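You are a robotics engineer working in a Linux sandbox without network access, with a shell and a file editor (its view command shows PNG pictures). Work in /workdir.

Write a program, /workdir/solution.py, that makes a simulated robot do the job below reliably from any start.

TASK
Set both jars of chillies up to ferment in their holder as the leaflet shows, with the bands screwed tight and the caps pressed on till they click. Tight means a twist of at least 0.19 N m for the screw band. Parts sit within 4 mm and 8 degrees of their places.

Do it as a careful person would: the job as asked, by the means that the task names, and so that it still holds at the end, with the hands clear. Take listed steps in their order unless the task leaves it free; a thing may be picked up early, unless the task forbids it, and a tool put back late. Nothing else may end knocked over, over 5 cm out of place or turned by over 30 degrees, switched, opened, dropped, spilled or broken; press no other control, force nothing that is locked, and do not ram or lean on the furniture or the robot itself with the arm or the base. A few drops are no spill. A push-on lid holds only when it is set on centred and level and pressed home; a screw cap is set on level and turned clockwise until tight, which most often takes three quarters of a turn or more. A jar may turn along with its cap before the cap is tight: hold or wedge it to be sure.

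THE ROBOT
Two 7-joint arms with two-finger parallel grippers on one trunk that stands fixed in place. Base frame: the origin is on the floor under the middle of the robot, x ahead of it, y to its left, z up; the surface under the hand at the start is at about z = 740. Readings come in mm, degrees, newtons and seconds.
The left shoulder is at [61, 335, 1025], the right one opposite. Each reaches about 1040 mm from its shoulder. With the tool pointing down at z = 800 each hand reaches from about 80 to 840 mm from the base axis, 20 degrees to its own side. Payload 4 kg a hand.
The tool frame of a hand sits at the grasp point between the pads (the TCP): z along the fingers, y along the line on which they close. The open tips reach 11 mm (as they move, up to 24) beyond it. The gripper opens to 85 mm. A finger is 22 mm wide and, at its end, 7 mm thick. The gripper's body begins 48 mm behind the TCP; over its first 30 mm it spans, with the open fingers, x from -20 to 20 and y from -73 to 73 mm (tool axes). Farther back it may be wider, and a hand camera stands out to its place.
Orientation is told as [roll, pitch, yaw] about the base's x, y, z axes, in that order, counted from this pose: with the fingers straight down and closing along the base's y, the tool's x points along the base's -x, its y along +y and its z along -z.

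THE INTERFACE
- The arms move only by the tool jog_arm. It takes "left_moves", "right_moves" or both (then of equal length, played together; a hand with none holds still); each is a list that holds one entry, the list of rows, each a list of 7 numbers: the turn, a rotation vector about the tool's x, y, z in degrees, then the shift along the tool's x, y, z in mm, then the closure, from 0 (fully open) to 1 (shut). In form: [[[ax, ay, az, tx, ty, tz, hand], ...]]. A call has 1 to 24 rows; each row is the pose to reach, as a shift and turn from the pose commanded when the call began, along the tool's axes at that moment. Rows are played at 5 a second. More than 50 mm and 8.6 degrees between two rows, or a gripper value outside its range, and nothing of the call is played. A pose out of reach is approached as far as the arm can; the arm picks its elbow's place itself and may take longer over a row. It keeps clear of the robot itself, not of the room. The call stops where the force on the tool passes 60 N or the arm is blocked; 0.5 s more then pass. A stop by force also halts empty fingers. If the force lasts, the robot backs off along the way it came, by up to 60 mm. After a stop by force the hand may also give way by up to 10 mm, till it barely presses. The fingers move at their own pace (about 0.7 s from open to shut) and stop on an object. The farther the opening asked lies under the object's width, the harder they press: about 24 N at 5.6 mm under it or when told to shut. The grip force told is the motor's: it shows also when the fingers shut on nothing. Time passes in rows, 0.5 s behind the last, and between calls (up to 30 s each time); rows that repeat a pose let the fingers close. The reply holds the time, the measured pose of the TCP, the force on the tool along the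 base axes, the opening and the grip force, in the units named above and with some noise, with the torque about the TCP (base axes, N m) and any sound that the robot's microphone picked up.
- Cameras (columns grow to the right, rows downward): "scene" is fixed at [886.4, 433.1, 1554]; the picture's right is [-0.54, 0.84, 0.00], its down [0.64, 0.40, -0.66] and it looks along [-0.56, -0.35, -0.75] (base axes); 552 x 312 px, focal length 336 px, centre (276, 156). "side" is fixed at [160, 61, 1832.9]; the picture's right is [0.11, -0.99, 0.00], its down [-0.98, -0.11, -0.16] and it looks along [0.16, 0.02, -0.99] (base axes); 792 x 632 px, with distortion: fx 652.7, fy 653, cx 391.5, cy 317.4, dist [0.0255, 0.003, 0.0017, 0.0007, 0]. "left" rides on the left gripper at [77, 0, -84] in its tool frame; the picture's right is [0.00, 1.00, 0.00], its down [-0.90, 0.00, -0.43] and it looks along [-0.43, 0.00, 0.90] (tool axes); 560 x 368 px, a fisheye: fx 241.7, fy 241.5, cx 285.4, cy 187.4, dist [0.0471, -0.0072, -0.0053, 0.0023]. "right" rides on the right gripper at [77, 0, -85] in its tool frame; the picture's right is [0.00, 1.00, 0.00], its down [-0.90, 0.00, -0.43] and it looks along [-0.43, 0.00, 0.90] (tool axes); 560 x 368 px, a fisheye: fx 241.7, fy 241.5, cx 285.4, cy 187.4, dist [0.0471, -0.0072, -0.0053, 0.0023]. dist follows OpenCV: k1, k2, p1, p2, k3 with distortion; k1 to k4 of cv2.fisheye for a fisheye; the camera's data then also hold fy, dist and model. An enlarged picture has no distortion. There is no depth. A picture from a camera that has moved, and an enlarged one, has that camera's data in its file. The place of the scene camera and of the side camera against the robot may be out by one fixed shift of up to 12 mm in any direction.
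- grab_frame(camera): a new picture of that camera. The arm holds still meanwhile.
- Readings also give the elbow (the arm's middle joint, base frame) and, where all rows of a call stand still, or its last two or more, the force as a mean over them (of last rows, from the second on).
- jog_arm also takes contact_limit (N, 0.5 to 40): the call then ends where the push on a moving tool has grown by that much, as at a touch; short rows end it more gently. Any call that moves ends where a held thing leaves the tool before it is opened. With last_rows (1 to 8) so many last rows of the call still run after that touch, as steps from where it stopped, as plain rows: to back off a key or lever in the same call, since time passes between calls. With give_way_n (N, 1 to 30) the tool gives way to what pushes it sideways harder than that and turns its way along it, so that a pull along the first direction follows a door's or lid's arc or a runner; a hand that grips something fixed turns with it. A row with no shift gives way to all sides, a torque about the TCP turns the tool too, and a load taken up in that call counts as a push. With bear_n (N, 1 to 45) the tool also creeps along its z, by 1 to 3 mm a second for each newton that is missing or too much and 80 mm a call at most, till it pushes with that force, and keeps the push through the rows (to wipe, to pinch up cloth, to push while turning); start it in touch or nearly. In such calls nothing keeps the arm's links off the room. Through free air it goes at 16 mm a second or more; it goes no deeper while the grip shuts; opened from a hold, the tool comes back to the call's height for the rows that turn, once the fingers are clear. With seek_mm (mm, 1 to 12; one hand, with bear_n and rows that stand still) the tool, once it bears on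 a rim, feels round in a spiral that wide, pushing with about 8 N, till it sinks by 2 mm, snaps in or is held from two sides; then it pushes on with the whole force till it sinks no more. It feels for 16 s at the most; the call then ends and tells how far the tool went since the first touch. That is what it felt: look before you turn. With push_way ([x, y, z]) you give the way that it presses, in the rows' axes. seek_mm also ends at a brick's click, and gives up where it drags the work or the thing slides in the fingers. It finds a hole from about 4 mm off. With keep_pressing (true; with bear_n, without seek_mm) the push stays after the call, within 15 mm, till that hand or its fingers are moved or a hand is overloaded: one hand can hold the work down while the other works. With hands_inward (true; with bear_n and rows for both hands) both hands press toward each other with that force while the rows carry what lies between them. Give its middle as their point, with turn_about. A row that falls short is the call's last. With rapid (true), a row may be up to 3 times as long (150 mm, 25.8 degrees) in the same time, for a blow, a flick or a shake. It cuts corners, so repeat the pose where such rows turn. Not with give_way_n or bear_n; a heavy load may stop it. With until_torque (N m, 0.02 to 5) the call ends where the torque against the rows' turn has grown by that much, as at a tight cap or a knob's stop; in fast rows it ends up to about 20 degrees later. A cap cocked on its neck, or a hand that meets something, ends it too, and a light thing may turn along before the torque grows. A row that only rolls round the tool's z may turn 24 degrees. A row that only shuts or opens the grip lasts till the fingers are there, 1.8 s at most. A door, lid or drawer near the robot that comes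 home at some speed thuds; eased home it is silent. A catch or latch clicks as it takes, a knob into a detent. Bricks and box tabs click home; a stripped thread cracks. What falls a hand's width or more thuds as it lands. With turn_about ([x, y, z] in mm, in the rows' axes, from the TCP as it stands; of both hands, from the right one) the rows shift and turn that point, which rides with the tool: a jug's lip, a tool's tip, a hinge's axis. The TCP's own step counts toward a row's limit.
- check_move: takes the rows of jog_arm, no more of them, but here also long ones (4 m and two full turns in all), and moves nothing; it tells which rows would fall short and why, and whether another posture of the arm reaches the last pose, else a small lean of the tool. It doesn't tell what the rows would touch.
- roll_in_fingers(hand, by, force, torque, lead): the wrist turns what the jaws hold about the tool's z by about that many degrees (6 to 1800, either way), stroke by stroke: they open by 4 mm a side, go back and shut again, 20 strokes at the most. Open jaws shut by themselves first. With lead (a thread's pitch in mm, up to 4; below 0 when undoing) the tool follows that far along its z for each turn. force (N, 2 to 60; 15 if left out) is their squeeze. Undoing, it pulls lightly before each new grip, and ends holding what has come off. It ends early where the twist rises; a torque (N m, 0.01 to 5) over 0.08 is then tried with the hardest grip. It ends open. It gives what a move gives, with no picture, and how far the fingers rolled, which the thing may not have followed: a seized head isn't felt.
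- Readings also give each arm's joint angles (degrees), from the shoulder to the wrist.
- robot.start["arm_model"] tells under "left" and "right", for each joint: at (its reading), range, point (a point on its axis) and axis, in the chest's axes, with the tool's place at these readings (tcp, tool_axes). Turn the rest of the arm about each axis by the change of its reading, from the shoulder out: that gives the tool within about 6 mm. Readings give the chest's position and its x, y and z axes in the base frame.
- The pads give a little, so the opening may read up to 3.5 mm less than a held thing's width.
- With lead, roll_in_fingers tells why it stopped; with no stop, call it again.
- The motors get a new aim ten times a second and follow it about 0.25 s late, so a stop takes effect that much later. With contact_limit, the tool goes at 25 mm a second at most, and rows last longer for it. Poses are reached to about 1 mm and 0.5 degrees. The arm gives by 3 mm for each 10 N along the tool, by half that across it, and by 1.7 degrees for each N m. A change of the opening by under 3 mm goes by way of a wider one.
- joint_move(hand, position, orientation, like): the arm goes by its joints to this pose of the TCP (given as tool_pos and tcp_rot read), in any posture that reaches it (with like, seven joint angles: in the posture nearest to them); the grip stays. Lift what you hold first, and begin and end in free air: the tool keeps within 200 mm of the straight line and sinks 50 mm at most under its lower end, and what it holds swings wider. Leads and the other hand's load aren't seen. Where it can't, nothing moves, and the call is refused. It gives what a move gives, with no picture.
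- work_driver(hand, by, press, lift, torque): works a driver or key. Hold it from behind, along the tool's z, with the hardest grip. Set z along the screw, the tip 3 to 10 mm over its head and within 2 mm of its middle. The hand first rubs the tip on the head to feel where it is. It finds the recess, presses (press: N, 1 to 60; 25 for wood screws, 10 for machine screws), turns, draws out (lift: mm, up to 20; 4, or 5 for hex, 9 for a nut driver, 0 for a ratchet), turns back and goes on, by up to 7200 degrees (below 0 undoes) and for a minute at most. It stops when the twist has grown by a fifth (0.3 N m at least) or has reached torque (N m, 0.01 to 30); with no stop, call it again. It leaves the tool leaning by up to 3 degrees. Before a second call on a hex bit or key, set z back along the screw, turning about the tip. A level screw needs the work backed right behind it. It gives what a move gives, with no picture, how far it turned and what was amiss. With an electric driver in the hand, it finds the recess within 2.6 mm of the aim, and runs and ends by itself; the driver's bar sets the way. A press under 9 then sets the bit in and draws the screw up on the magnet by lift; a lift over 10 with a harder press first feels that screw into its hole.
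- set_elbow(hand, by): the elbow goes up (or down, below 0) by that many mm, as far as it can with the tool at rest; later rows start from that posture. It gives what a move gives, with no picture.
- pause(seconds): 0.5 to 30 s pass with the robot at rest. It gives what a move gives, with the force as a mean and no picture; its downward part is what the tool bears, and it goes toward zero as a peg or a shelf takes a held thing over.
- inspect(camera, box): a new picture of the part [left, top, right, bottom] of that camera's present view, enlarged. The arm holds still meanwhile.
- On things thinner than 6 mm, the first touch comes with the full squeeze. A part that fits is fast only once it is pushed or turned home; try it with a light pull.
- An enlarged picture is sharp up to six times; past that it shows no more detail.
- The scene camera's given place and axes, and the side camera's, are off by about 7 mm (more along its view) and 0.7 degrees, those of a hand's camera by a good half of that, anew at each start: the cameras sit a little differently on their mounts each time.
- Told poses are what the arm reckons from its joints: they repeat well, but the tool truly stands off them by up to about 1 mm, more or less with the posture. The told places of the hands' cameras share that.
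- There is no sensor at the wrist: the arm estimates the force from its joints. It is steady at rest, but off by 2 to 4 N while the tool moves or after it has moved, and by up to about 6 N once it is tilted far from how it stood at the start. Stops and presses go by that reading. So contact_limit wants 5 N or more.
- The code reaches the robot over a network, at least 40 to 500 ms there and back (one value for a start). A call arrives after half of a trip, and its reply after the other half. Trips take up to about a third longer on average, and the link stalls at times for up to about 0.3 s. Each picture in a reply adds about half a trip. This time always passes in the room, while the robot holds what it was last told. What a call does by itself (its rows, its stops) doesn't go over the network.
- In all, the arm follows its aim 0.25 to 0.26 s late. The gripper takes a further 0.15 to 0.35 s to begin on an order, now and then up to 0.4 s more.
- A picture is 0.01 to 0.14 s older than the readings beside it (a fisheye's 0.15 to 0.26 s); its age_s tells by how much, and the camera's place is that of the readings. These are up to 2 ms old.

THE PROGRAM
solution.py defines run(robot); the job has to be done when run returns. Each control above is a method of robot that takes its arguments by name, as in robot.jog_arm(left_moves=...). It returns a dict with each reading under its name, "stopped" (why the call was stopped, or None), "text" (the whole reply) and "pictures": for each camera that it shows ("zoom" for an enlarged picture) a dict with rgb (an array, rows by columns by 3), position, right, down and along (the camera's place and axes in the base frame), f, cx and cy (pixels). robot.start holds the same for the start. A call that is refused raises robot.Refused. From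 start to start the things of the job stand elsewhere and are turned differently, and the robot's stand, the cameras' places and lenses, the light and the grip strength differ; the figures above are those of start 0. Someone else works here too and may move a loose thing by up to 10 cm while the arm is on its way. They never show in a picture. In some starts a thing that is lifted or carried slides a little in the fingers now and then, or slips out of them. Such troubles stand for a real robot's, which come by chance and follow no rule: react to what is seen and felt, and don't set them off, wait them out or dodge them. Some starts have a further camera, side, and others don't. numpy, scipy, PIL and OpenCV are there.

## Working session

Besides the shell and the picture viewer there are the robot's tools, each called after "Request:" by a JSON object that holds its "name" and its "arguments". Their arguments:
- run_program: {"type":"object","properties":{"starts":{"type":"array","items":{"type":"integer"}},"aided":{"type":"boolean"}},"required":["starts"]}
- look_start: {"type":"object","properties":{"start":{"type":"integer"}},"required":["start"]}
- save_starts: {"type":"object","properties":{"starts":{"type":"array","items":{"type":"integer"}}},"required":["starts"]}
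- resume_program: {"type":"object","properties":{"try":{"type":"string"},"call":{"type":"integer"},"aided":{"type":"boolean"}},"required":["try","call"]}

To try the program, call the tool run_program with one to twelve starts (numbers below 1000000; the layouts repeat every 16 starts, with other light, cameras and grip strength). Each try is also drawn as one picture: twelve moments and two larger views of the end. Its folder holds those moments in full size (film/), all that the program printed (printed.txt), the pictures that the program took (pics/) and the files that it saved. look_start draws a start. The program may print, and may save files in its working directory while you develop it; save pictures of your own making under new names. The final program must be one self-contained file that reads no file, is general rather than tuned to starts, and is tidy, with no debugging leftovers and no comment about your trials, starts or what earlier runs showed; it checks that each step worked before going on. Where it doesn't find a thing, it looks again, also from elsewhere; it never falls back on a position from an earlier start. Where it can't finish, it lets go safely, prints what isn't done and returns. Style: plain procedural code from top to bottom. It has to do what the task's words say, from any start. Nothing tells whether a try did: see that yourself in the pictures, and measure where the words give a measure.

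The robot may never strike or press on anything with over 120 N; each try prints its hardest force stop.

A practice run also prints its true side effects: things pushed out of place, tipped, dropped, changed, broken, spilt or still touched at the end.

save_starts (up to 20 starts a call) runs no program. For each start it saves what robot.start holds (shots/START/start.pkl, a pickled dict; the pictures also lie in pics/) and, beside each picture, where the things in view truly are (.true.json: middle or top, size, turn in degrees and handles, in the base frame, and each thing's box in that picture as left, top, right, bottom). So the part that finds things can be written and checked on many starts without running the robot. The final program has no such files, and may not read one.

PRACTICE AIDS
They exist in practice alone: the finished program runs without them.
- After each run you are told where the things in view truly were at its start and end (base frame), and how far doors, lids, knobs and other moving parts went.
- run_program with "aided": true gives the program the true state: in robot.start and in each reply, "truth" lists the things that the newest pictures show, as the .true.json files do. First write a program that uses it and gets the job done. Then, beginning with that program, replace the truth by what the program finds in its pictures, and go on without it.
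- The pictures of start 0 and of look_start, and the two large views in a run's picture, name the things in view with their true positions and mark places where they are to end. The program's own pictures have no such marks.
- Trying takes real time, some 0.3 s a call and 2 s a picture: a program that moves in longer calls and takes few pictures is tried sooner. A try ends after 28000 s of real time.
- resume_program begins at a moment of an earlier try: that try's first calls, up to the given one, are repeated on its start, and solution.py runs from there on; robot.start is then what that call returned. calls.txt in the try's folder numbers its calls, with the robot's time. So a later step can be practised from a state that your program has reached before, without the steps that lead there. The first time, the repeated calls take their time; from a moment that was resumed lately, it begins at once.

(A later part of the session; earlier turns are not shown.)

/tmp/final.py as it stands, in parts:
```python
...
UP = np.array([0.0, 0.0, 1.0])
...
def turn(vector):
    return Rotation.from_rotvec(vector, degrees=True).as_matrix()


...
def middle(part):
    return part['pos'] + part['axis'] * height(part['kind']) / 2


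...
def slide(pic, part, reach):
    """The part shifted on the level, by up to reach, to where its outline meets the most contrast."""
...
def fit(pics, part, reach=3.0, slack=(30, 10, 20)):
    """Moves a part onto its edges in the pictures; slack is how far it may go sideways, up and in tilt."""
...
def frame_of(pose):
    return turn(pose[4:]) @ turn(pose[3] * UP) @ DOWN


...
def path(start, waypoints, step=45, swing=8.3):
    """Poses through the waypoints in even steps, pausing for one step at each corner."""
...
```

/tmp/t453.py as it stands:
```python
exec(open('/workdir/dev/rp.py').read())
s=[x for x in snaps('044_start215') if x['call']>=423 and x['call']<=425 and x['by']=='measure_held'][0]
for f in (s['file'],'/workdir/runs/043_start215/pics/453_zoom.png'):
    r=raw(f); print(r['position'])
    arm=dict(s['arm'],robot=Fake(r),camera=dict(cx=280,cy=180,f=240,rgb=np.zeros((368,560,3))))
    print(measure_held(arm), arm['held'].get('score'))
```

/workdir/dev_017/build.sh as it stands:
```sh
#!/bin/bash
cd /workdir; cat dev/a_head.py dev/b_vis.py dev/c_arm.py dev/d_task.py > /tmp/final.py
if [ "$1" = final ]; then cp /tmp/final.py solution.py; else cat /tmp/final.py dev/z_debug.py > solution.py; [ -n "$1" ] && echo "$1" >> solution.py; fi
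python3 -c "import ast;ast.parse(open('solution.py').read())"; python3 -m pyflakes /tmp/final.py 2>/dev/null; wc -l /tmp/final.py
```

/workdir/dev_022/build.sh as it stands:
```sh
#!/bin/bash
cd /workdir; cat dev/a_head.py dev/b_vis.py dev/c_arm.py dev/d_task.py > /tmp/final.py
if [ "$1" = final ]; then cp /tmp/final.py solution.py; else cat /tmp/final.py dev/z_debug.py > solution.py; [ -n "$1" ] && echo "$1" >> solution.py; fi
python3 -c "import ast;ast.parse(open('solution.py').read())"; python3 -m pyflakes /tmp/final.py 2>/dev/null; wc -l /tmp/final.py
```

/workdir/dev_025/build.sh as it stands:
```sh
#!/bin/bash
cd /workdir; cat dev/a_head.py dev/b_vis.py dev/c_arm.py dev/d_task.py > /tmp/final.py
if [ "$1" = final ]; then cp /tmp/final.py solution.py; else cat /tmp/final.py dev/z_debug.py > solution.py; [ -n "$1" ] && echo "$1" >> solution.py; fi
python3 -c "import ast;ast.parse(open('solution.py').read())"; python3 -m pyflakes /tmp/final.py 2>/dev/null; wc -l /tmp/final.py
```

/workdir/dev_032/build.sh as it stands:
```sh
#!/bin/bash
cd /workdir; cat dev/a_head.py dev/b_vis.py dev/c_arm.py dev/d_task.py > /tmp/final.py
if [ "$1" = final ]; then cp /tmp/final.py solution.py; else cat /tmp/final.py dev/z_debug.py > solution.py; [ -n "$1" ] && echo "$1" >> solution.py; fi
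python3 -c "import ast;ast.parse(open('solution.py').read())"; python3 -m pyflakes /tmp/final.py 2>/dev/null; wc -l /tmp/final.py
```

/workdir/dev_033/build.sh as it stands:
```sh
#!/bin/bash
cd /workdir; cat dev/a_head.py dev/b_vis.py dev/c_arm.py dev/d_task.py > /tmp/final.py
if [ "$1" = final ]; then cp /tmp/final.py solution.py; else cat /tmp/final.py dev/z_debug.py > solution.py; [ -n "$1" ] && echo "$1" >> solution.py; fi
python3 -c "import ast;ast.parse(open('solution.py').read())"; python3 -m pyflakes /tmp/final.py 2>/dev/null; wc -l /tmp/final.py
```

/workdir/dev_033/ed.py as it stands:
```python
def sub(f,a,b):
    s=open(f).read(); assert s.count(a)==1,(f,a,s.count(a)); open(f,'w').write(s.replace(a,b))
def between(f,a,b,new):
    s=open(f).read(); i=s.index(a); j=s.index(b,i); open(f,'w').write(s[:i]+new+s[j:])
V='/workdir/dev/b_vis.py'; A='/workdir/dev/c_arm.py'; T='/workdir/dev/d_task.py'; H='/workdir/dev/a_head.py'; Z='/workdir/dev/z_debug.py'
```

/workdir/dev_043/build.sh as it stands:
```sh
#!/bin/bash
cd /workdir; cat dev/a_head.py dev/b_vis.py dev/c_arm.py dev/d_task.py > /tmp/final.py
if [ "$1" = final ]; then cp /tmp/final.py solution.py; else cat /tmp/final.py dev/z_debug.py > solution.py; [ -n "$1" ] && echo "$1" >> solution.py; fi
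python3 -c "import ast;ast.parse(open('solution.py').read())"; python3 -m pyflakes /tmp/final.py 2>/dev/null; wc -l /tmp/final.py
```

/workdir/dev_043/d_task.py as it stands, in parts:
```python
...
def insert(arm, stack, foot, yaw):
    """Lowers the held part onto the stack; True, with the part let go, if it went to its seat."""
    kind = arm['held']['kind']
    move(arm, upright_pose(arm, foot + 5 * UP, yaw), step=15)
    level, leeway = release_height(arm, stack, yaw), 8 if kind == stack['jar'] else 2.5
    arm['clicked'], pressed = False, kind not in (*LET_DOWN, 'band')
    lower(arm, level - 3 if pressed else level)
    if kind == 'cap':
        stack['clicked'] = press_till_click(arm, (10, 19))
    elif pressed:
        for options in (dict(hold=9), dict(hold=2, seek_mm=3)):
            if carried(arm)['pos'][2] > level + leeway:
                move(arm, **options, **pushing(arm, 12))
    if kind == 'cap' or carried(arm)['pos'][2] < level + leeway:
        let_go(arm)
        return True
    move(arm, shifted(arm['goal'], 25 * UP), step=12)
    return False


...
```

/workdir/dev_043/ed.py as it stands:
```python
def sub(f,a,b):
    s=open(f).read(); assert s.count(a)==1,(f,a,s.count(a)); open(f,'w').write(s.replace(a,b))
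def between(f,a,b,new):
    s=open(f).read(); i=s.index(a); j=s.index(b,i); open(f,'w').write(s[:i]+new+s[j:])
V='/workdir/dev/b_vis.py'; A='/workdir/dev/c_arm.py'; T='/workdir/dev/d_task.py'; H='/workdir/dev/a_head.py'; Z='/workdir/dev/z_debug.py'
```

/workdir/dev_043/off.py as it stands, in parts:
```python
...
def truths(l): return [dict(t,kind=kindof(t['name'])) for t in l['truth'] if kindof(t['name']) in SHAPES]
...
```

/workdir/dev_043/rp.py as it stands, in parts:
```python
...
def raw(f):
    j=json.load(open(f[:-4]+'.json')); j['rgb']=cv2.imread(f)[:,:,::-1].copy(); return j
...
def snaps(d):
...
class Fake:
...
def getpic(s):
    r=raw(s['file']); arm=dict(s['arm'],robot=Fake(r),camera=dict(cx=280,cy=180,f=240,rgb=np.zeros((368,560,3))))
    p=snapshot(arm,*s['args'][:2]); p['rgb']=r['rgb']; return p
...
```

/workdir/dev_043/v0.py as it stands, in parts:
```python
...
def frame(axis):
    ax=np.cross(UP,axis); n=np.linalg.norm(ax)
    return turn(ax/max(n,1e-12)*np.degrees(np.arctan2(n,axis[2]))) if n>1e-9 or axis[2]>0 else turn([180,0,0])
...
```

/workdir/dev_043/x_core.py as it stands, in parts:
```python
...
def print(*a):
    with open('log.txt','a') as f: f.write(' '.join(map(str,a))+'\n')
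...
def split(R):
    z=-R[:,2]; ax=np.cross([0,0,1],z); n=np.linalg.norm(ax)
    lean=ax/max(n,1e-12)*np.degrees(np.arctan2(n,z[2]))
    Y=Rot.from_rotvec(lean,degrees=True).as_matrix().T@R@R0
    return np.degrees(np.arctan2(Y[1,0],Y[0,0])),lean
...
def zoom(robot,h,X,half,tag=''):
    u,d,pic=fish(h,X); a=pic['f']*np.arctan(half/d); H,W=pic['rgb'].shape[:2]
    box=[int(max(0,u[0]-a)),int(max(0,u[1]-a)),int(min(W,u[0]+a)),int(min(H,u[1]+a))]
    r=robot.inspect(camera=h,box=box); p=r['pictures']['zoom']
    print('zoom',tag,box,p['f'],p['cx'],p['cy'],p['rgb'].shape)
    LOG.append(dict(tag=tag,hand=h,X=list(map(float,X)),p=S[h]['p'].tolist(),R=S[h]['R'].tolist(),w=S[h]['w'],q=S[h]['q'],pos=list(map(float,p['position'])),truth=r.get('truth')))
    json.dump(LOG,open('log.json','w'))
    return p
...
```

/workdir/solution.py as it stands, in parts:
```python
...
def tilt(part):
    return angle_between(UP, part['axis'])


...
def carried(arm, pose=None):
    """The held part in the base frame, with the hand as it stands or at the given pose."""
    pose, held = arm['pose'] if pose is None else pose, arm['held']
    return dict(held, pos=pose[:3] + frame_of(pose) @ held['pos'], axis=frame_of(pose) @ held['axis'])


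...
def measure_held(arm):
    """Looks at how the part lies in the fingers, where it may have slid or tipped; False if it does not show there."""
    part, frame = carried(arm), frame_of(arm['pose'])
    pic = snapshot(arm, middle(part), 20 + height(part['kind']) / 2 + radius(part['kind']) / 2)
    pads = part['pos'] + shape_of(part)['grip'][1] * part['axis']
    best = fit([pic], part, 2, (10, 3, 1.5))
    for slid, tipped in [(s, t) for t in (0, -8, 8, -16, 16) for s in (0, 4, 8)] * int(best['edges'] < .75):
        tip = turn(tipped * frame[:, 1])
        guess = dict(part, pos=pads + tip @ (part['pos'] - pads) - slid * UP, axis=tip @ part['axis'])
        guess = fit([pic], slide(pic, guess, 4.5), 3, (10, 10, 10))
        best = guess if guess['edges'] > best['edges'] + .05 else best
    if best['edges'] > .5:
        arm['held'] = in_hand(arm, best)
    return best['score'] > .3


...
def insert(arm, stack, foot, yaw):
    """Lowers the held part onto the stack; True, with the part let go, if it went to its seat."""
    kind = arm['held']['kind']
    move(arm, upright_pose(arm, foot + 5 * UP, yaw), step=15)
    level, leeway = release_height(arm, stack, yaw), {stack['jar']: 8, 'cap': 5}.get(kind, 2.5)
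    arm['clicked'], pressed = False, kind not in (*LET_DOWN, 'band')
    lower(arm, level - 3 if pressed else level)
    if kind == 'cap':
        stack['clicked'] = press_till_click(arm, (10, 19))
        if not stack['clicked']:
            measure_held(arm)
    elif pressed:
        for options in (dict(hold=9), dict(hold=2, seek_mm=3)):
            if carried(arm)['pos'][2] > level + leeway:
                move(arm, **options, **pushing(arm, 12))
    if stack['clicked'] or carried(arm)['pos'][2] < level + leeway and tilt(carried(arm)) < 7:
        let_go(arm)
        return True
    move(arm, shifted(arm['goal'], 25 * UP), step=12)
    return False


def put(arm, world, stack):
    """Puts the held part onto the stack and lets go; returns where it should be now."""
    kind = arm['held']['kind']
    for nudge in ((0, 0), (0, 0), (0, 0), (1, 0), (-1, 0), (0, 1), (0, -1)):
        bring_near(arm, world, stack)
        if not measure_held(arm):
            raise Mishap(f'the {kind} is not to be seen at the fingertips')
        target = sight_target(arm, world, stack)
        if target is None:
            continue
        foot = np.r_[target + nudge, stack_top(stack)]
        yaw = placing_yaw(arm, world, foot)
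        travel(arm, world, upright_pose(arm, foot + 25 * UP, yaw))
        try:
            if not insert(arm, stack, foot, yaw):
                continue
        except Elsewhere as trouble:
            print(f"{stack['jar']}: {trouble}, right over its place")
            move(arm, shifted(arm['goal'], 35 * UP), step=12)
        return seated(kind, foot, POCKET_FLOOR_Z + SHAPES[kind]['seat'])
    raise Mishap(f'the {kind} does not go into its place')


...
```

```bash
cd /workdir && dev/build.sh final; grep -A60 HELD runs/046_start209/log.txt | cut -c1-200
```

```text
1647 /tmp/final.py
  14  721.1   HELD cap [484.6  66.4 975.2] tilt 13.4 score 0.88 | err [1.3 0.2 1.1] tilt 14 yaw -31.0 tool [ 1.4 -0.7 24.6] [-13.    2.5]
  15  721.1   TARGET [521.2  65.7] pocket [521.4  65.7]
  17  723.9    mv l [ 519.1   66.   981.2 -180.1   -2.2   12.9] e [-0.3 -0.1  0.9] F [0.4, 1.3, 1.7] Tz 0.03 w 39.2   
  18  725.0    mv l [ 519.    66.   960.  -180.1   -2.6   13.2] e [-0.4 -0.1 -0.3] F [0.3, 2.2, 1.9] Tz 0.17 w 39.2   
  19  726.9    mv l [ 519.    65.7  951.  -180.1   -2.6   13.2] e [-0.3 -0.4  7.6] F [0.8, 1.0, 1.1] Tz -0.05 w 39.2 {'contact_limit': 6} stopped in row 6 (left hand): the force on the tool changed by
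  20  728.3    mv l [ 519.1   65.5  950.2 -180.2   -2.6   13.2] e [ 0.1 -0.2  7. ] F [-0.1, 0.9, 1.3] Tz -0.07 w 39.2 {'contact_limit': 7} stopped in row 3 (left hand): the force on the tool changed b
  20  728.3   LOWER above 7.0 foot [514.9  65.1 164. ]
  21  729.8    mv l [ 518.7   65.6  949.7 -180.2   -2.8   13. ] e  F [-0.7, 2.1, 10.8] Tz -0.06 w 39.2 {'bear_n': 10}  
  22  731.3    mv l [ 517.5   65.9  947.5 -180.2   -2.8   12.9] e  F [1.4, 2.3, 17.6] Tz -0.07 w 39.2 {'bear_n': 19}  
  22  731.3   prior [ 1.4 -0.7 24.6] [-13.    2.5]
  23  731.3   HELD cap [516.5  67.4 918. ] tilt 4.6 score 0.53 | err [ 4.2  2.1 -7. ] tilt 34 yaw -31.0 tool [ 5.6 -3.  28.9] [-15.8   6.2]
  24  733.7    mv l [ 517.1   66.   946.6 -180.2   -2.8   12.9] e  F [2.9, 0.5, 2.2] Tz -0.09 w 53.2   
  25  735.0    mv l [ 516.8   66.7  973.  -180.1   -2.5   13.2] e [-0.7  0.8 -9.5] F [-0.5, 0.9, -0.5] Tz -0.19 w 53.2   
  26  736.9    mv l [ 500.2   65.9 1002.4 -180.    -0.3    0. ] e [ 0.2  0.2 -0.1] F [1.2, 1.3, 0.0] Tz -0.1 w 53.2   
  28  740.7    mv l [ 515.7   66.3  994.9 -100.2    0.1   -0. ] e [ 0.5  0.1 -0.3] F [-1.1, 0.3, 0.5] Tz -0.02 w 53.2   
  30  746.2    mv l [ 515.5   65.9  995.  -260.     0.2   -0.3] e [ 0.3  0.6 -0.2] F [1.0, 1.3, -0.1] Tz -0.02 w 53.2   
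  31  746.2   PLACED cap [516.1  65.7 922.7] tilt 5.7 score 0.65 | err [ 4.5  0.6 -2.3] tilt 37 yaw -31.0 shift [0.9 0.  0.7]
  32  747.8    mv l [ 515.6   65.4  988.1 -260.     0.4   -0. ] e [ 0.6  0.  -0.4] F [0.1, 0.1, -0.1] Tz -0.02 w 10.4   
  33  749.1    mv l [ 516.3   65.4  969.1 -259.9    0.3   -0.4] e [1.3 0.  2.6] F [1.6, 0.9, 5.3] Tz 0.05 w 10.4   
  34  750.5    mv l [ 515.4   64.5  966.8 -259.9    0.4   -0.3] e [ 0.4 -0.9 12.3] F [-1.0, 1.4, 0.7] Tz 0.01 w 10.4 {'contact_limit': 6} stopped in row 4 (left hand): the force on the tool changed by
  35  752.5    mv l [ 514.9   64.3  963.8 -260.    -0.5   -1. ] e  F [2.3, 1.8, 18.1] Tz -0.02 w 12.0 {'bear_n': 20}  
  36  754.0    mv l [ 514.7   64.5  962.6 -260.1   -0.9   -1.6] e  F [1.1, -0.7, 30.8] Tz -0.13 w 12.9 {'bear_n': 32}  
  37  755.3    mv l [ 514.3   65.1  963.7 -260.    -0.1   -0.4] e  F [0.8, -0.9, 5.2] Tz -0.05 w 11.5 {'bear_n': 3}  
  39  758.0    mv l [ 514.5   65.1  999.1 -260.    -0.    -0.4] e [0.2 0.  0.4] F [1.4, 0.5, 0.3] Tz 0.01 w 9.5 {'rough': False}  
  39  758.0    mv l [ 514.5   65.1  999.1 -260.    -0.    -0.4] e [0.2 0.  0.4] F [1.4, 0.5, 0.3] Tz 0.01 w 9.5   
  40  759.6    mv l [ 512.    80.5 1002.1 -260.    -0.4   -0.1] e [-0.5 -0.2 -0.4] F [-0.6, 1.0, -0.4] Tz -0.07 w 9.5   
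  42  765.5    mv l [ 515.6   65.7  994.8 -100.3   -0.    -0.1] e [ 0.4 -0.5 -0.4] F [0.1, 0.5, 0.9] Tz 0.09 w 9.5   
  44  770.9    mv l [ 515.3   65.3  995.1 -260.    -0.2   -0.2] e [ 0.1  0.  -0.1] F [0.9, 0.2, 1.0] Tz -0.06 w 9.5   
  45  770.9   PLACED cap [520.   57.4 924.5] tilt 15.0 score 0.34 | err [  0.1 104.    2.3] tilt 0 yaw -56.0 shift [ 4.8 -8.3  2.5]
  45  770.9 PRINT red jar: the cap sits askew
  46  772.1    mv l [ 515.1   65.3 1000.  -260.    -0.2   -0.2] e [-0.1  0.   0. ] F [0.8, 0.3, 0.4] Tz -0.04 w 9.5 {'rough': True}  
  47  772.1   grasp (array([ 520.5,   64. ,  949.1, -274.3,  -15. ,    1.1,    0. ]), 57) cpu 0.8
  48  775.4    mv l [ 521.8   78.1 1001.5 -274.5  -15.1    1.1] e [0.3 0.2 0.2] F [1.6, 0.1, -1.2] Tz -0.04 w 57.7   
  49  775.4   MEAS cap 1.00 tilt 15 -> e 0.48 c 0.00 cap [520.9  60.  928.1] tilt 3.8 score 0.24 | err [  0.5 104.8   6.1] tilt 0 yaw -56.0
  51  775.4   MEAS cap 0.97 tilt 0 -> e 0.79 c 1.00 cap [407.5 -54.7 755.1] tilt 2.6 score 0.73 | err [2.7 0.5 5.1] tilt 180 yaw -115.0
  51  775.4   loose 1 of 1 cpu 0.2
  51  775.4 PRINT red jar: the cap is not where it was
  52  777.2    mv l [ 521.8   77.9 1001.4 -274.5  -15.1    1.2] e [ 0.3 -0.   0.1] F [1.5, 0.6, -0.9] Tz -0.03 w 57.7 {'rough': True}  
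  53  777.2   grasp (array([ 408.4,  -53.9,  780.5, -270. ,   -1.8,    1.8,    0. ]), 57) cpu 0.5
  54  780.8    mv l [ 410.6  -52.7  857.9 -270.1   -2.     1.7] e [ 0.5 -0.5 -0.1] F [0.2, 1.1, 0.8] Tz -0.01 w 57.7   
  55  780.8   MEAS cap 0.73 tilt 3 -> e 0.82 c 1.00 cap [406.6 -54.9 752.5] tilt 3.9 score 0.82 | err [ 1.5 -0.3  2.5] tilt 180 yaw -115.0
  56  780.8   loose 1 of 1 cpu 0.1
  56  780.8   CLOSE cap [406.7 -54.7 753. ] tilt 5.3 score 0.85 | err [ 1.7 -0.3  3. ] tilt 180 yaw -115.0 cpu 0.2
  57  780.8   grasp (array([ 406.7,  -57.1,  778.4, -269.5,    5.3,    0. ,   -0. ]), 57) cpu 0.7
  58  784.0    mv l [ 406.3  -59.6  799.2 -269.7    5.     0.2] e [-0.4 -0.6 -0.1] F [-0.7, 0.8, 1.3] Tz -0.02 w 57.7   
  60  786.4    mv l [ 406.9  -57.9  784.7 -269.7    5.4    0. ] e [ 0.4 -0.9  6.6] F [0.3, 2.1, 1.6] Tz 0.09 w 57.7 {'contact_limit': 8} stopped in row 6 (left hand): the force on the tool changed by 
  60  786.4 PRINT red jar: the fingers met something beside the cap
  61  787.7    mv l [ 407.   -57.5  824.8 -269.6    5.3   -0.3] e [0.1 0.4 0.1] F [0.7, 0.7, 0.0] Tz -0.03 w 57.7 {'rough': True}  
  62  792.1    mv l [ 430.4  319.6 1078.2 -269.6   -0.     0.1] e [ 0.4 -0.4 -1.8] F [0.1, 1.3, 0.5] Tz -0.03 w 57.7 {'rough': True}  
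  63  793.6    mv l [ 429.3  470.4 1078.6 -269.5   -0.3    0.1] e [-0.7  0.4 -1.4] F [1.1, 0.2, 0.3] Tz -0.05 w 57.7 {'rough': True}  
  64  793.6   grasp (array([ 406.7,  -57.1,  778.4, -209.5,    5.3,    0. ,   -0. ]), 57) cpu 0.7
  65  799.6    mv r [ 405.8  -62.1  857.7 -209.4    5.2    0.1] e [-0.9 -0.1 -0.3] F [0.6, -0.5, -0.5] Tz 0.05 w 57.1   
  66  799.6   MEAS cap 1.00 tilt 5 -> e 0.85 c 1.00 cap [405.6 -55.7 753.1] tilt 3.1 score 0.82 | err [ 0.8 -0.9  3.1] tilt 180 yaw -115.0
  67  799.6   loose 1 of 1 cpu 0.1
  67  799.6   CLOSE cap [405.8 -55.9 753.5] tilt 2.8 score 0.89 | err [ 1.  -1.1  3.5] tilt 180 yaw -115.0 cpu 0.2
  68  799.6   grasp (array([ 405.8,  -55.9,  775.5, -210. ,    0. ,   -0. ,    0. ]), 57) cpu 0.5
  69  802.7    mv r [ 405.4  -55.3  800.4 -209.9    0.    -0.1] e [-0.4  0.6 -0.5] F [-0.4, -1.1, -1.2] Tz 0.12 w 56.8   
  71  805.1    mv r [ 405.1  -55.5  775.7 -209.9    0.1   -0. ] e [-0.4  0.3  0.2] F [0.9, -1.6, 0.7] Tz 0.09 w 56.8 {'contact_limit': 8}  
  72  807.3    mv r [ 405.2  -55.4  775.8 -209.9    0.1   -0. ] e  F [0.6, -1.7, 0.7] Tz 0.0 w 38.9   
  73  808.3    mv r [ 405.6  -55.9  805.4 -209.9    0.    -0.1] e [ 0.2 -0.2 -0.1] F [0.2, -1.4, -0.5] Tz -0.12 w 38.9   
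  74  811.9    mv r [ 483.7   65.7  994.6 -180.1   -0.1    0.1] e [ 0.3 -0.  -0.2] F [-0.3, -0.6, -0.8] Tz 0.01 w 38.1   
  74  811.9   prior [ 0.5  0.  25.8] [ 0.  -0.1]
  75  811.9   HELD cap [480.5  65.2 964.5] tilt 1.5 score 0.70 | err [-3.4 -0.8 -4.5] tilt 180 yaw -77.0 tool [-3.2  0.5 30.1] [1.4 0.3]
  76  811.9   TARGET [519.7  65.2] pocket [521.4  65.7]
  77  814.4    mv r [ 522.8   65.3  985.8 -180.1   -0.3   -1.2] e [ 0.7 -0.5 -0.4] F [0.5, -1.8, 0.0] Tz 0.2 w 38.1   
  78  815.4    mv r [ 521.8   65.6  965.1 -180.1   -0.3   -1.1] e [-0.3 -0.2 -1.1] F [1.4, -1.1, 0.0] Tz 0.17 w 38.1   
  79  817.4    mv r [ 522.4   66.6  956.8 -180.1   -0.3   -1.1] e [0.3 0.8 6.6] F [0.1, -0.7, 0.8] Tz 0.24 w 38.1 {'contact_limit': 6} stopped in row 6 (right hand): the force on the tool changed by a
  80  818.9    mv r [ 522.1   66.4  956.8 -180.    -0.    -1.3] e [-0.3 -0.2  7.7] F [0.7, -0.7, 1.2] Tz -0.03 w 38.1 {'contact_limit': 7} stopped in row 3 (right hand): the force on the tool changed 
  80  818.9   LOWER above 7.6 foot [519.6  65.9 164.6]
  81  820.4    mv r [ 521.7   66.4  956.6 -180.    -0.1   -1.8] e  F [0.1, -0.2, 9.6] Tz 0.17 w 38.1 {'bear_n': 10}  
  82  821.9    mv r [ 522.    66.2  956.3 -180.     0.2   -2.3] e  F [-0.5, -1.6, 18.0] Tz -0.03 w 38.1 {'bear_n': 19}  
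  82  821.9   prior [-3.2  0.5 30.1] [1.4 0.3]
  83  821.9   HELD cap [520.9  66.1 926.1] tilt 7.7 score 0.68 | err [-2.9  0.1 -5. ] tilt 180 yaw -77.0 tool [-2.3  0.2 30.2] [-5.4  0.3]
  84  823.7    mv r [ 520.2   64.3  967.1 -180.    -0.5   -1.6] e [ -1.8  -1.9 -14.2] F [0.1, -1.3, -2.1] Tz -0.03 w 38.1   
  85  825.6    mv r [ 483.2   65.7 1000.7 -180.1   -0.    -0.1] e [-0.2 -0.  -0.3] F [0.9, -0.3, -0.7] Tz -0.17 w 38.1   
  85  825.6   prior [-2.3  0.2 30.2] [-5.4  0.3]
  86  825.6   HELD cap [481.   65.5 970.7] tilt 5.5 score 0.66 | err [-2.6 -0.5 -4.4] tilt 178 yaw -77.0 tool [-2.3  0.2 30. ] [-5.4  0.1]
  87  825.6   TARGET [519.5  64.7] pocket [521.4  65.7]
  88  828.1    mv r [ 525.2   65.3  985.7 -180.     0.1    5.7] e [0.6 0.4 0. ] F [0.7, -2.1, 0.3] Tz 0.14 w 38.4   
  89  829.2    mv r [ 525.    65.   965.6 -180.     0.1    5.7] e [ 0.4  0.1 -0.1] F [-0.4, -1.7, 0.5] Tz 0.01 w 38.4   
  90  831.4    mv r [ 525.8   65.1  955.1 -180.     0.3    5.2] e [1.1 0.2 6.4] F [1.4, -1.6, -0.3] Tz -0.02 w 38.4 {'contact_limit': 6} stopped in row 6 (right hand): the force on the tool changed by
  91  832.9    mv r [ 525.9   65.2  955.1 -180.1    0.2    5.1] e [0.1 0.1 6.4] F [0.7, -0.9, 0.4] Tz -0.08 w 38.4 {'contact_limit': 7} stopped in row 3 (right hand): the force on the tool changed by 
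  91  832.9   LOWER above 6.4 foot [521.   65.1 163.4]
  92  834.3    mv r [ 525.1   64.7  954.6 -180.     0.4    4.9] e  F [1.6, -0.7, 9.6] Tz 0.0 w 38.4 {'bear_n': 10}  
  93  835.8    mv r [ 524.8   64.3  953.9 -180.     0.6    4.5] e  F [0.9, -0.9, 20.2] Tz -0.05 w 38.4 {'bear_n': 19}  
  93  835.8   prior [-2.3  0.2 30. ] [-5.4  0.1]
  94  835.8   HELD cap [517.8  64.5 925.8] tilt 4.2 score 0.68 | err [-4.7 -0.5 -5.2] tilt 178 yaw -76.0 tool [-4.7  0.1 28.5] [-0.3  0.1]
  95  838.2    mv r [ 524.8   64.6  953.4 -180.     0.6    4.5] e  F [0.0, -0.5, 0.1] Tz -0.12 w 53.2   
  96  839.5    mv r [ 522.8   63.   974.5 -180.1    0.2    5.5] e [ -2.   -1.3 -14.4] F [0.0, -0.5, 0.2] Tz -0.03 w 53.2   
  97  841.2    mv r [ 504.5   64.8 1003.2 -180.2   -0.3    0. ] e [0.2 0.  0.7] F [-0.9, -1.2, -0.4] Tz -0.03 w 53.2   
  99  845.0    mv r [ 519.3   65.2  994.3 -100.     0.     0.1] e [-0.3  0.  -0.9] F [0.4, -0.3, 0.3] Tz 0.1 w 53.2   
 101  850.5    mv r [ 519.3   64.4  994.8 -259.6    0.3   -0. ] e [-0.3  0.1 -0.4] F [-0.9, -1.8, -0.7] Tz -0.1 w 53.2   
 102  850.5   PLACED cap [522.8  57.8 931.9] tilt 6.1 score 0.81 | err [0.4 1.  0.9] tilt 180 yaw -78.0 shift [ 3.3 -6.9  9.9]
 103  852.1    mv r [ 524.    58.1  997.1 -259.9    0.     0.3] e [-0.  -0.  -0.6] F [0.2, -0.2, 0.1] Tz 0.04 w 10.1   
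 104  853.4    mv r [ 524.2   58.2  974.8 -259.9    0.     0.3] e [ 0.2  0.1 -0.9] F [0.3, -0.6, 0.8] Tz 0.13 w 10.1   
 105  854.8    mv r [ 524.2   58.5  962.8 -259.9    0.     0.3] e [ 0.2  0.4 -0.9] F [-0.3, -2.0, 0.4] Tz 0.01 w 10.1 {'contact_limit': 6}  
 106  856.3    mv r [ 523.6   57.6  961.1 -259.9    0.8   -0.6] e  F [0.9, -2.1, 18.5] Tz 0.01 w 10.1 {'bear_n': 20}  
 107  857.7    mv r [ 523.4   56.8  960.8 -259.9    1.3   -0.9] e  F [0.0, -2.5, 31.5] Tz -0.01 w 10.1 {'bear_n': 32}  
 108  859.0    mv r [ 524.    57.5  961.3 -259.9    0.5   -0.2] e  F [-1.0, -2.0, 8.2] Tz 0.0 w 10.1 {'bear_n': 3}  
 109  860.5    mv r [ 522.9   57.4  990.  -260.     0.2    0.1] e [-1.1 -0.1 -6.3] F [-0.5, -0.7, -1.6] Tz -0.12 w 10.1   
 110  862.2    mv r [ 516.6   79.8 1002.  -260.    -0.1   -0.2] e [-0.3  0.1 -0.5] F [1.4, -1.3, -0.4] Tz 0.12 w 10.1   
 111  862.2   PLACED cap [522.2  58.1 933.4] tilt 4.6 score 0.95 | err [ 0.2 -0.3  2.4] tilt 180 yaw -77.0 shift [ 2.6 -6.6 11.4]
 111  862.2 PRINT red jar: the cap sits askew
 112  863.4    mv r [ 516.7   79.6 1002.2 -260.    -0.1   -0.2] e [ 0.1 -0.2  0.2] F [1.2, -1.1, -0.8] Tz 0.1 w 10.1 {'rough': True}  
 113  863.4   grasp (array([ 522.6,   55.9,  961.8, -255. ,    4.5,    0.8,   -0. ]), 57) cpu 0.4
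 114  865.9    mv r [ 524.2   52.6 1012.8 -255.     4.4    1.1] e [0.9 0.7 0.2] F [-0.2, -1.9, -0.4] Tz -0.06 w 56.8   
 115  865.9   MEAS cap 1.00 tilt 5 -> e 0.74 c 0.88 cap [521.9  59.7 931. ] tilt 4.7 score 0.69 | err [-0.1  1.2 -0. ] tilt 180 yaw -77.0
 116  865.9   loose 1 of 1 cpu 0.1
 116  865.9   CLOSE cap [521.9  59.7 930.9] tilt 4.7 score 0.68 | err [-0.1  1.2 -0.1] tilt 180 yaw -77.0 cpu 0.2
 117  865.9   grasp (array([ 522.1,   57.4,  959.2, -180. ,    4.7,    0.5,   -0. ]), 57) cpu 0.4
 118  870.7    mv r [ 522.9   53.4 1010.5 -180.     4.6    0.4] e [0.4 0.2 0.4] F [0.6, -1.2, -0.9] Tz -0.06 w 56.8   
 119  870.7   MEAS cap 0.68 tilt 5 -> e 0.69 c 0.77 cap [518.1  57.9 922.8] tilt 6.0 score 0.61 | err [-3.6  0.5 -8.2] tilt 180 yaw -77.0
 120  870.7   loose 1 of 1 cpu 0.1
 120  870.7   CLOSE cap [518.1  58.  922.7] tilt 5.5 score 0.61 | err [-3.6  0.5 -8.4] tilt 180 yaw -77.0 cpu 0.2
 121  870.7   grasp (array([ 519.4,   60.1,  948. , -106.9,   -4.7,    2.9,    0. ]), 57) cpu 0.8
 122  875.7    mv r [ 522.6   64.8 1002.2 -106.9   -4.5    2.9] e [0.5 0.3 0.4] F [-0.6, -0.8, 1.0] Tz 0.01 w 56.8   
 123  875.7   MEAS cap 0.61 tilt 6 -> e 0.42 c 0.70 cap [520.5  60.1 930.7] tilt 15.5 score 0.36 | err [-0.9  3.6 -0.6] tilt 180 yaw -77.0
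 124  875.7   loose 0 of 1 cpu 0.1
 124  875.7 PRINT red jar: the cap is not where it was
 125  877.2    mv r [ 522.5   64.9 1002.1 -106.9   -4.5    2.9] e [0.4 0.4 0.3] F [-0.4, -1.0, 1.2] Tz 0.1 w 56.8 {'rough': True}  
 126  882.5    mv r [ 472.2 -107.1 1079.9 -270.    -0.1    0. ] e [ 0.7 -0.3  0.2] F [0.0, -1.3, -0.7] Tz -0.16 w 84.8 {'rough': True}  
 127  882.5   loose 0 of 1 cpu 0.1
 128  884.9    mv r [ 472.2 -307.1 1079.5 -270.     0.    -0. ] e [ 0.4 -0.3 -0.2] F [0.8, -0.5, -0.7] Tz 0.04 w 84.8 {'rough': True}  
 129  884.9   loose 0 of 1 cpu 0.2
 130  886.2    mv r [ 431.  -319.5 1079.8 -270.     0.1   -0.2] e [ 1.   0.5 -0.2] F [1.1, -0.8, -0.4] Tz -0.09 w 84.8 {'rough': True}  
 131  887.7    mv r [ 430.9 -470.3 1080.1 -270.     0.2    0.1] e [ 0.9 -0.3  0.1] F [-0.2, 0.1, -0.4] Tz -0.09 w 84.8 {'rough': True}  
 132  893.2    mv l [ 471.1  127.6 1078.5  -90.     0.2    0.1] e [-0.2 -0.6 -1.2] F [0.3, 1.3, 0.5] Tz -0.07 w 85.1 {'rough': True}  
 133  893.2   loose 0 of 1 cpu 0.1
 134  895.6    mv l [ 470.7  328.  1079.   -90.    -0.     0.1] e [-0.4 -0.2 -0.7] F [1.3, -0.4, 0.2] Tz -0.1 w 85.1 {'rough': True}  
 135  895.6   loose 0 of 1 cpu 0.1
 136  901.3    mv l [ 380.3  323.2 1078.9 -270.2   -0.3    0. ] e [-0.8  0.1 -0.8] F [2.1, 1.1, -0.8] Tz -0.02 w 85.1 {'rough': True}  
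 137  901.3   loose 0 of 1 cpu 0.1
 138  904.7    mv l [ 562.3  144.2 1080.2 -270.     0.2   -0. ] e [1.  0.9 0.5] F [0.4, 0.8, -0.9] Tz -0.06 w 85.1 {'rough': True}  
 139  904.7   loose 0 of 1 cpu 0.1
 140  906.9    mv l [ 429.3  320.8 1080.1 -269.9    0.1   -0.1] e [-0.7  0.8  0.1] F [0.6, 0.3, -1.0] Tz 0.0 w 85.1 {'rough': True}  
 141  909.1    mv l [ 429.9  470.  1079.7 -270.     0.2   -0. ] e [-0.1  0.  -0.3] F [1.1, 0.5, -0.8] Tz 0.02 w 85.1 {'rough': True}  
 142  914.6    mv r [ 382.2 -301.8 1079.4  -89.9    0.    -0. ] e [ 0.4  0.1 -0.3] F [0.5, -1.1, -0.1] Tz -0.07 w 84.8 {'rough': True}  
 144  914.6   MEAS cap 0.62 tilt 0 -> e 0.52 c 1.00 cap [ 601.  -500.7  740.1] tilt 0.6 score 0.52 | err [  81.  -455.7 -181.9] tilt 0 yaw -56.0
 144  914.6   loose 0 of 1 cpu 0.5
 145  917.9    mv r [ 561.4 -121.  1078.9  -89.9    0.    -0. ] e [-0.2  0.7 -0.8] F [-1.4, -2.1, -1.6] Tz -0.07 w 84.8 {'rough': True}  
 146  917.9   loose 0 of 1 cpu 0.1
 147  923.7    mv r [ 541.7 -387.  1079.7 -269.9    0.    -0. ] e [-0.1 -0.3 -0. ] F [0.5, -0.7, -0.6] Tz 0.07 w 84.8 {'rough': True}  
 149  923.7   MEAS cap 0.96 tilt 1 -> e 0.51 c 1.00 cap [ 599.8 -500.2  739.6] tilt 1.8 score 0.51 | err [  79.7 -455.  -182.4] tilt 0 yaw -56.0
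 149  923.7   loose 0 of 1 cpu 0.3
 150  930.0    mv r [ 401.6   -1.8 1079.7  -89.9   -0.3   -0. ] e [ 0.1  0.1 -0. ] F [0.8, -1.3, -0.1] Tz -0.01 w 84.8 {'rough': True}  
 152  930.0   MEAS cap 0.58 tilt 0 -> e 0.36 c 1.00 cap [612.8  32.6 750. ] tilt 0.9 score 0.36 | err [  90.7  -25.4 -181. ] tilt 180 yaw -77.0
 152  930.0   loose 0 of 1 cpu 0.5
```

```bash
cd /workdir && python3 - <<'E'
exec(open('/workdir/dev/ed.py').read())
sub(T,"{stack['jar']: 8, 'cap': 5}.get(kind, 2.5)","8 if kind == stack['jar'] else 2.5")
sub(T,'''        if not stack['clicked']:
            measure_held(arm)
''','')
sub(T,"    if stack['clicked'] or carried(arm)['pos'][2] < level + leeway and tilt(carried(arm)) < 7:","    if stack['clicked'] or kind != 'cap' and carried(arm)['pos'][2] < level + leeway:")
sub(T,"    for slid, tipped in [(s, t) for t in (0, -8, 8, -16, 16) for s in (0, 4, 8)] * int(best['edges'] < .75):",
"""    tips = [0, -8, 8, -16, 16] + [-24, 24, -32, 32, -40, 40] * (part['kind'] == 'cap')
    for slid, tipped in [(s, t) for t in tips for s in (0, 4, 8)] * int(best['edges'] < .75):""")
sub(T,"    for nudge in ((0, 0), (0, 0), (0, 0), (1, 0), (-1, 0), (0, 1), (0, -1)):","    for nudge in [(0, 0)] * 3 + [(1, 0), (-1, 0), (0, 1), (0, -1)] * (kind != 'cap'):")
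sub(T,'''    """Looks at how the part lies in the fingers, where it may have slid or tipped; False if it does not show there."""''',
'''    """Looks at how the part lies in the fingers, where it may have slid or tipped; False if it is not seen there."""''')
sub(T,'''True, with the part let go, if it went to its seat."""''','''True, with the part let go, if it went to its seat or clicked."""''')
E
cat >> /tmp/t453.py <<'E'
for c in (23,22):
  for s in [x for x in snaps('046_start209') if x['call']==c and x['by']=='measure_held']:
    arm=dict(s['arm'],robot=Fake(raw(s['file'])),camera=dict(cx=280,cy=180,f=240,rgb=np.zeros((368,560,3))))
    print(measure_held(arm), arm['held']['score'], tilt(carried(arm)), carried(arm)['pos'], [(t['centre'],t.get('tilt')) for t in truths(s,'cap')], np.degrees(np.arccos(-arm['held']['axis'][2])))
E
timeout 100 python3 /tmp/t453.py; dev/build.sh final; awk 'length>120' solution.py; diff runs/043_start220/solution.py solution.py
```

```text
[561.4, -94.3, 1086.8]
True 0.974852442741394
[562.3, -95.6, 1086.0]
False 0.9925373196601868
True 0.3864148 0.5554436312990743 [513.45  65.69 923.14] [([512.0, 65.0, 931.0], 34), ([520.0, -45.0, 928.0], 0)] 13.50975509018349
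1646 /tmp/final.py
1193c1193
<     """Looks at how the part lies in the fingers, where it may have slid or tipped."""
---
>     """Looks at how the part lies in the fingers, where it may have slid or tipped; False if it is not seen there."""
1198c1198,1199
<     for slid, tipped in [(s, t) for t in (0, -8, 8, -16, 16) for s in (0, 4, 8)] * int(best['edges'] < .75):
---
>     tips = [0, -8, 8, -16, 16] + [-24, 24, -32, 32, -40, 40] * (part['kind'] == 'cap')
>     for slid, tipped in [(s, t) for t in tips for s in (0, 4, 8)] * int(best['edges'] < .75):
1204a1206
>     return best['score'] > .3
1278,1280c1280,1286
<     """A yaw at which the hand, leaning as the held part needs, is clear and in reach."""
<     if np.linalg.norm(upright_pose(arm, foot, 0)[4:]) < 10:
<         return arm['goal'][3]
---
>     """A yaw at which the hand, leaning as the held part needs, is clear and in reach.
> 
>     With little lean the yaw is kept if it can be: the camera's errors in seeing the part and its place then cancel.
>     """
>     lean, kept = np.linalg.norm(upright_pose(arm, foot, 0)[4:]), arm['goal'][3]
>     if lean < 10:
>         return kept
1282c1288
<     for yaw in easy + np.arange(-180, 181, 20):
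---
>     for yaw in np.r_[kept, easy + np.arange(-180, 181, 20)]:
1287c1293,1294
<             options.append((stretch + .5 * abs(yaw - easy) + 200 * effort - 400 * share, pose))
---
>             turning = .5 * abs(yaw - easy) + 3 * abs(yaw - kept) * (lean < 25)
>             options.append((stretch + turning + 200 * effort - 400 * share, pose))
1337c1344
<     """Lowers the held part onto the stack; True, with the part let go, if it went to its seat."""
---
>     """Lowers the held part onto the stack; True, with the part let go, if it went to its seat or clicked."""
1349c1356
<     if kind == 'cap' or carried(arm)['pos'][2] < level + leeway:
---
>     if stack['clicked'] or kind != 'cap' and carried(arm)['pos'][2] < level + leeway:
1359c1366
<     for nudge in ((0, 0), (0, 0), (0, 0), (1, 0), (-1, 0), (0, 1), (0, -1)):
---
>     for nudge in [(0, 0)] * 3 + [(1, 0), (-1, 0), (0, 1), (0, -1)] * (kind != 'cap'):
1361c1368,1369
<         measure_held(arm)
---
>         if not measure_held(arm):
>             raise Mishap(f'the {kind} is not to be seen at the fingertips')
```

```bash
cd /workdir && cat > /tmp/t2.py <<'E'
exec(open('/workdir/dev/rp.py').read())
s=[x for x in snaps('046_start209') if x['call']==23 and x['by']=='measure_held'][0]
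arm=dict(s['arm']); pic=getpic(s); part,frame=carried(arm),frame_of(arm['pose'])
pads=part['pos']+3*part['axis']; R=[]
for t in range(-40,41,8):
  for sl in (-8,-4,0,4,8):
    tip=turn(t*frame[:,1]); g=dict(part,pos=pads+tip@(part['pos']-pads)-sl*UP,axis=tip@part['axis'])
    g=fit([pic],slide(pic,g,4.5),3,(10,10,10)); R.append((round(float(g['edges']),2),round(float(g['score']),2),t,sl,round(tilt(g)),middle(g),g['axis']))
for r in sorted(R,key=lambda r:-r[0])[:8]: print(r)
cv2.imwrite('/tmp/m.png',cv2.resize(pic['rgb'][:,:,::-1],None,fx=.7,fy=.7))
E
timeout 100 python3 /tmp/t2.py
```

```text
(0.61, 0.39, 0, 8, 2, array([514.05,  65.4 , 917.15]), array([-0.  ,  0.03,  1.  ]))
(0.59, 0.41, -40, -4, 46, array([519.87,  61.84, 930.65]), array([0.71, 0.08, 0.69]))
(0.59, 0.38, -32, 4, 29, array([518.5 ,  60.73, 922.93]), array([0.48, 0.03, 0.87]))
(0.59, 0.37, -8, -4, 12, array([515.59,  66.78, 934.54]), array([ 0.21, -0.01,  0.98]))
(0.58, 0.41, -40, 0, 47, array([519.76,  61.95, 929.27]), array([0.72, 0.12, 0.69]))
(0.58, 0.39, -8, 8, 12, array([515.19,  65.89, 917.87]), array([0.2 , 0.  , 0.98]))
(0.58, 0.37, 0, 0, 2, array([516.09,  67.1 , 927.59]), array([-0.02, -0.03,  1.  ]))
(0.57, 0.37, 8, -8, 5, array([517.95,  67.88, 935.83]), array([-0.05, -0.06,  1.  ]))
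```

View /tmp/m.png

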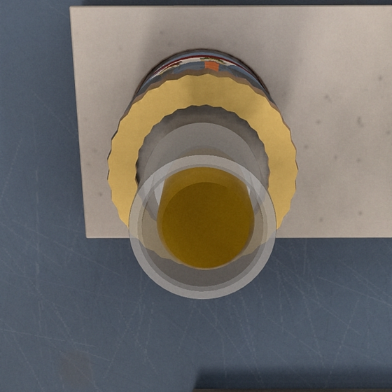

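```bash
cd /workdir && ls runs/046_start209/pics | grep png | sort -n | head -14 | tr '\n' ' '; cat > /tmp/t3.py <<'E'
exec(open('/workdir/dev/rp.py').read())
S=snaps('046_start209'); print([(x['call'],x['n'],x['by'],os.path.basename(x['file'])) for x in S[:9]])
s=[x for x in S if x['call']==23 and x['by']=='measure_held'][0]
for f in sorted(glob.glob('/workdir/runs/046_start209/pics/*zoom.png'),key=lambda f:int(os.path.basename(f).split('_')[0]))[:9]:
    r=raw(f); a=s['arm']; eye=a['pose'][:3]+frame_of(a['pose'])@a['eye']
    if np.linalg.norm(eye-r['position'])<3:
        arm=dict(a,robot=Fake(r),camera=dict(cx=280,cy=180,f=240,rgb=np.zeros((368,560,3))))
        print(f,measure_held(arm),arm['held']['score'],tilt(carried(arm)),middle(carried(arm)),carried(arm)['axis'],np.degrees(np.arccos(-arm['held']['axis'][2])))
        cv2.imwrite('/tmp/m.png',cv2.resize(r['rgb'][:,:,::-1],None,fx=.7,fy=.7))
E
timeout 100 python3 /tmp/t3.py
```

```text
475_zoom.png 480_zoom.png 481_zoom.png 484_zoom.png 489_zoom.png 490_zoom.png 498_zoom.png 503_zoom.png 505_zoom.png 507_zoom.png 517_zoom.png 519_zoom.png 521_zoom.png 525_zoom.png [(5, 1, 'measure', '475_zoom.png'), (6, 2, 'look_round', '480_zoom.png'), (9, 3, 'take', '481_zoom.png'), (14, 4, 'measure_held', '484_zoom.png'), (15, 5, 'sight_target', '489_zoom.png'), (23, 6, 'measure_held', '490_zoom.png'), (27, 7, 'look_at_placed', '498_zoom.png'), (29, 8, 'look_at_placed', '503_zoom.png'), (31, 9, 'look_at_placed', '505_zoom.png')]
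/workdir/runs/046_start209/pics/498_zoom.png True 1.0 33.51419868311264 [516.09  65.51 934.04] [-0.55  0.01  0.83] 46.46669925896219
```

View /tmp/m.png

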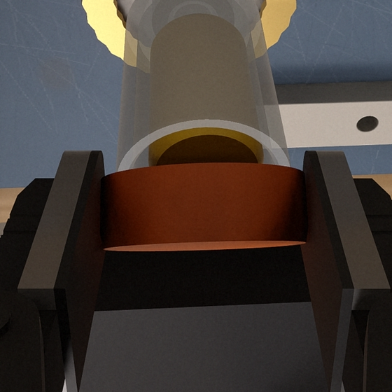

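```bash
cd /workdir && dev/build.sh final && grep -c "_RESUME\|truth\|open(" solution.py; cmp solution.py /tmp/final.py && echo clean
```

```text
1646 /tmp/final.py
0
clean
```

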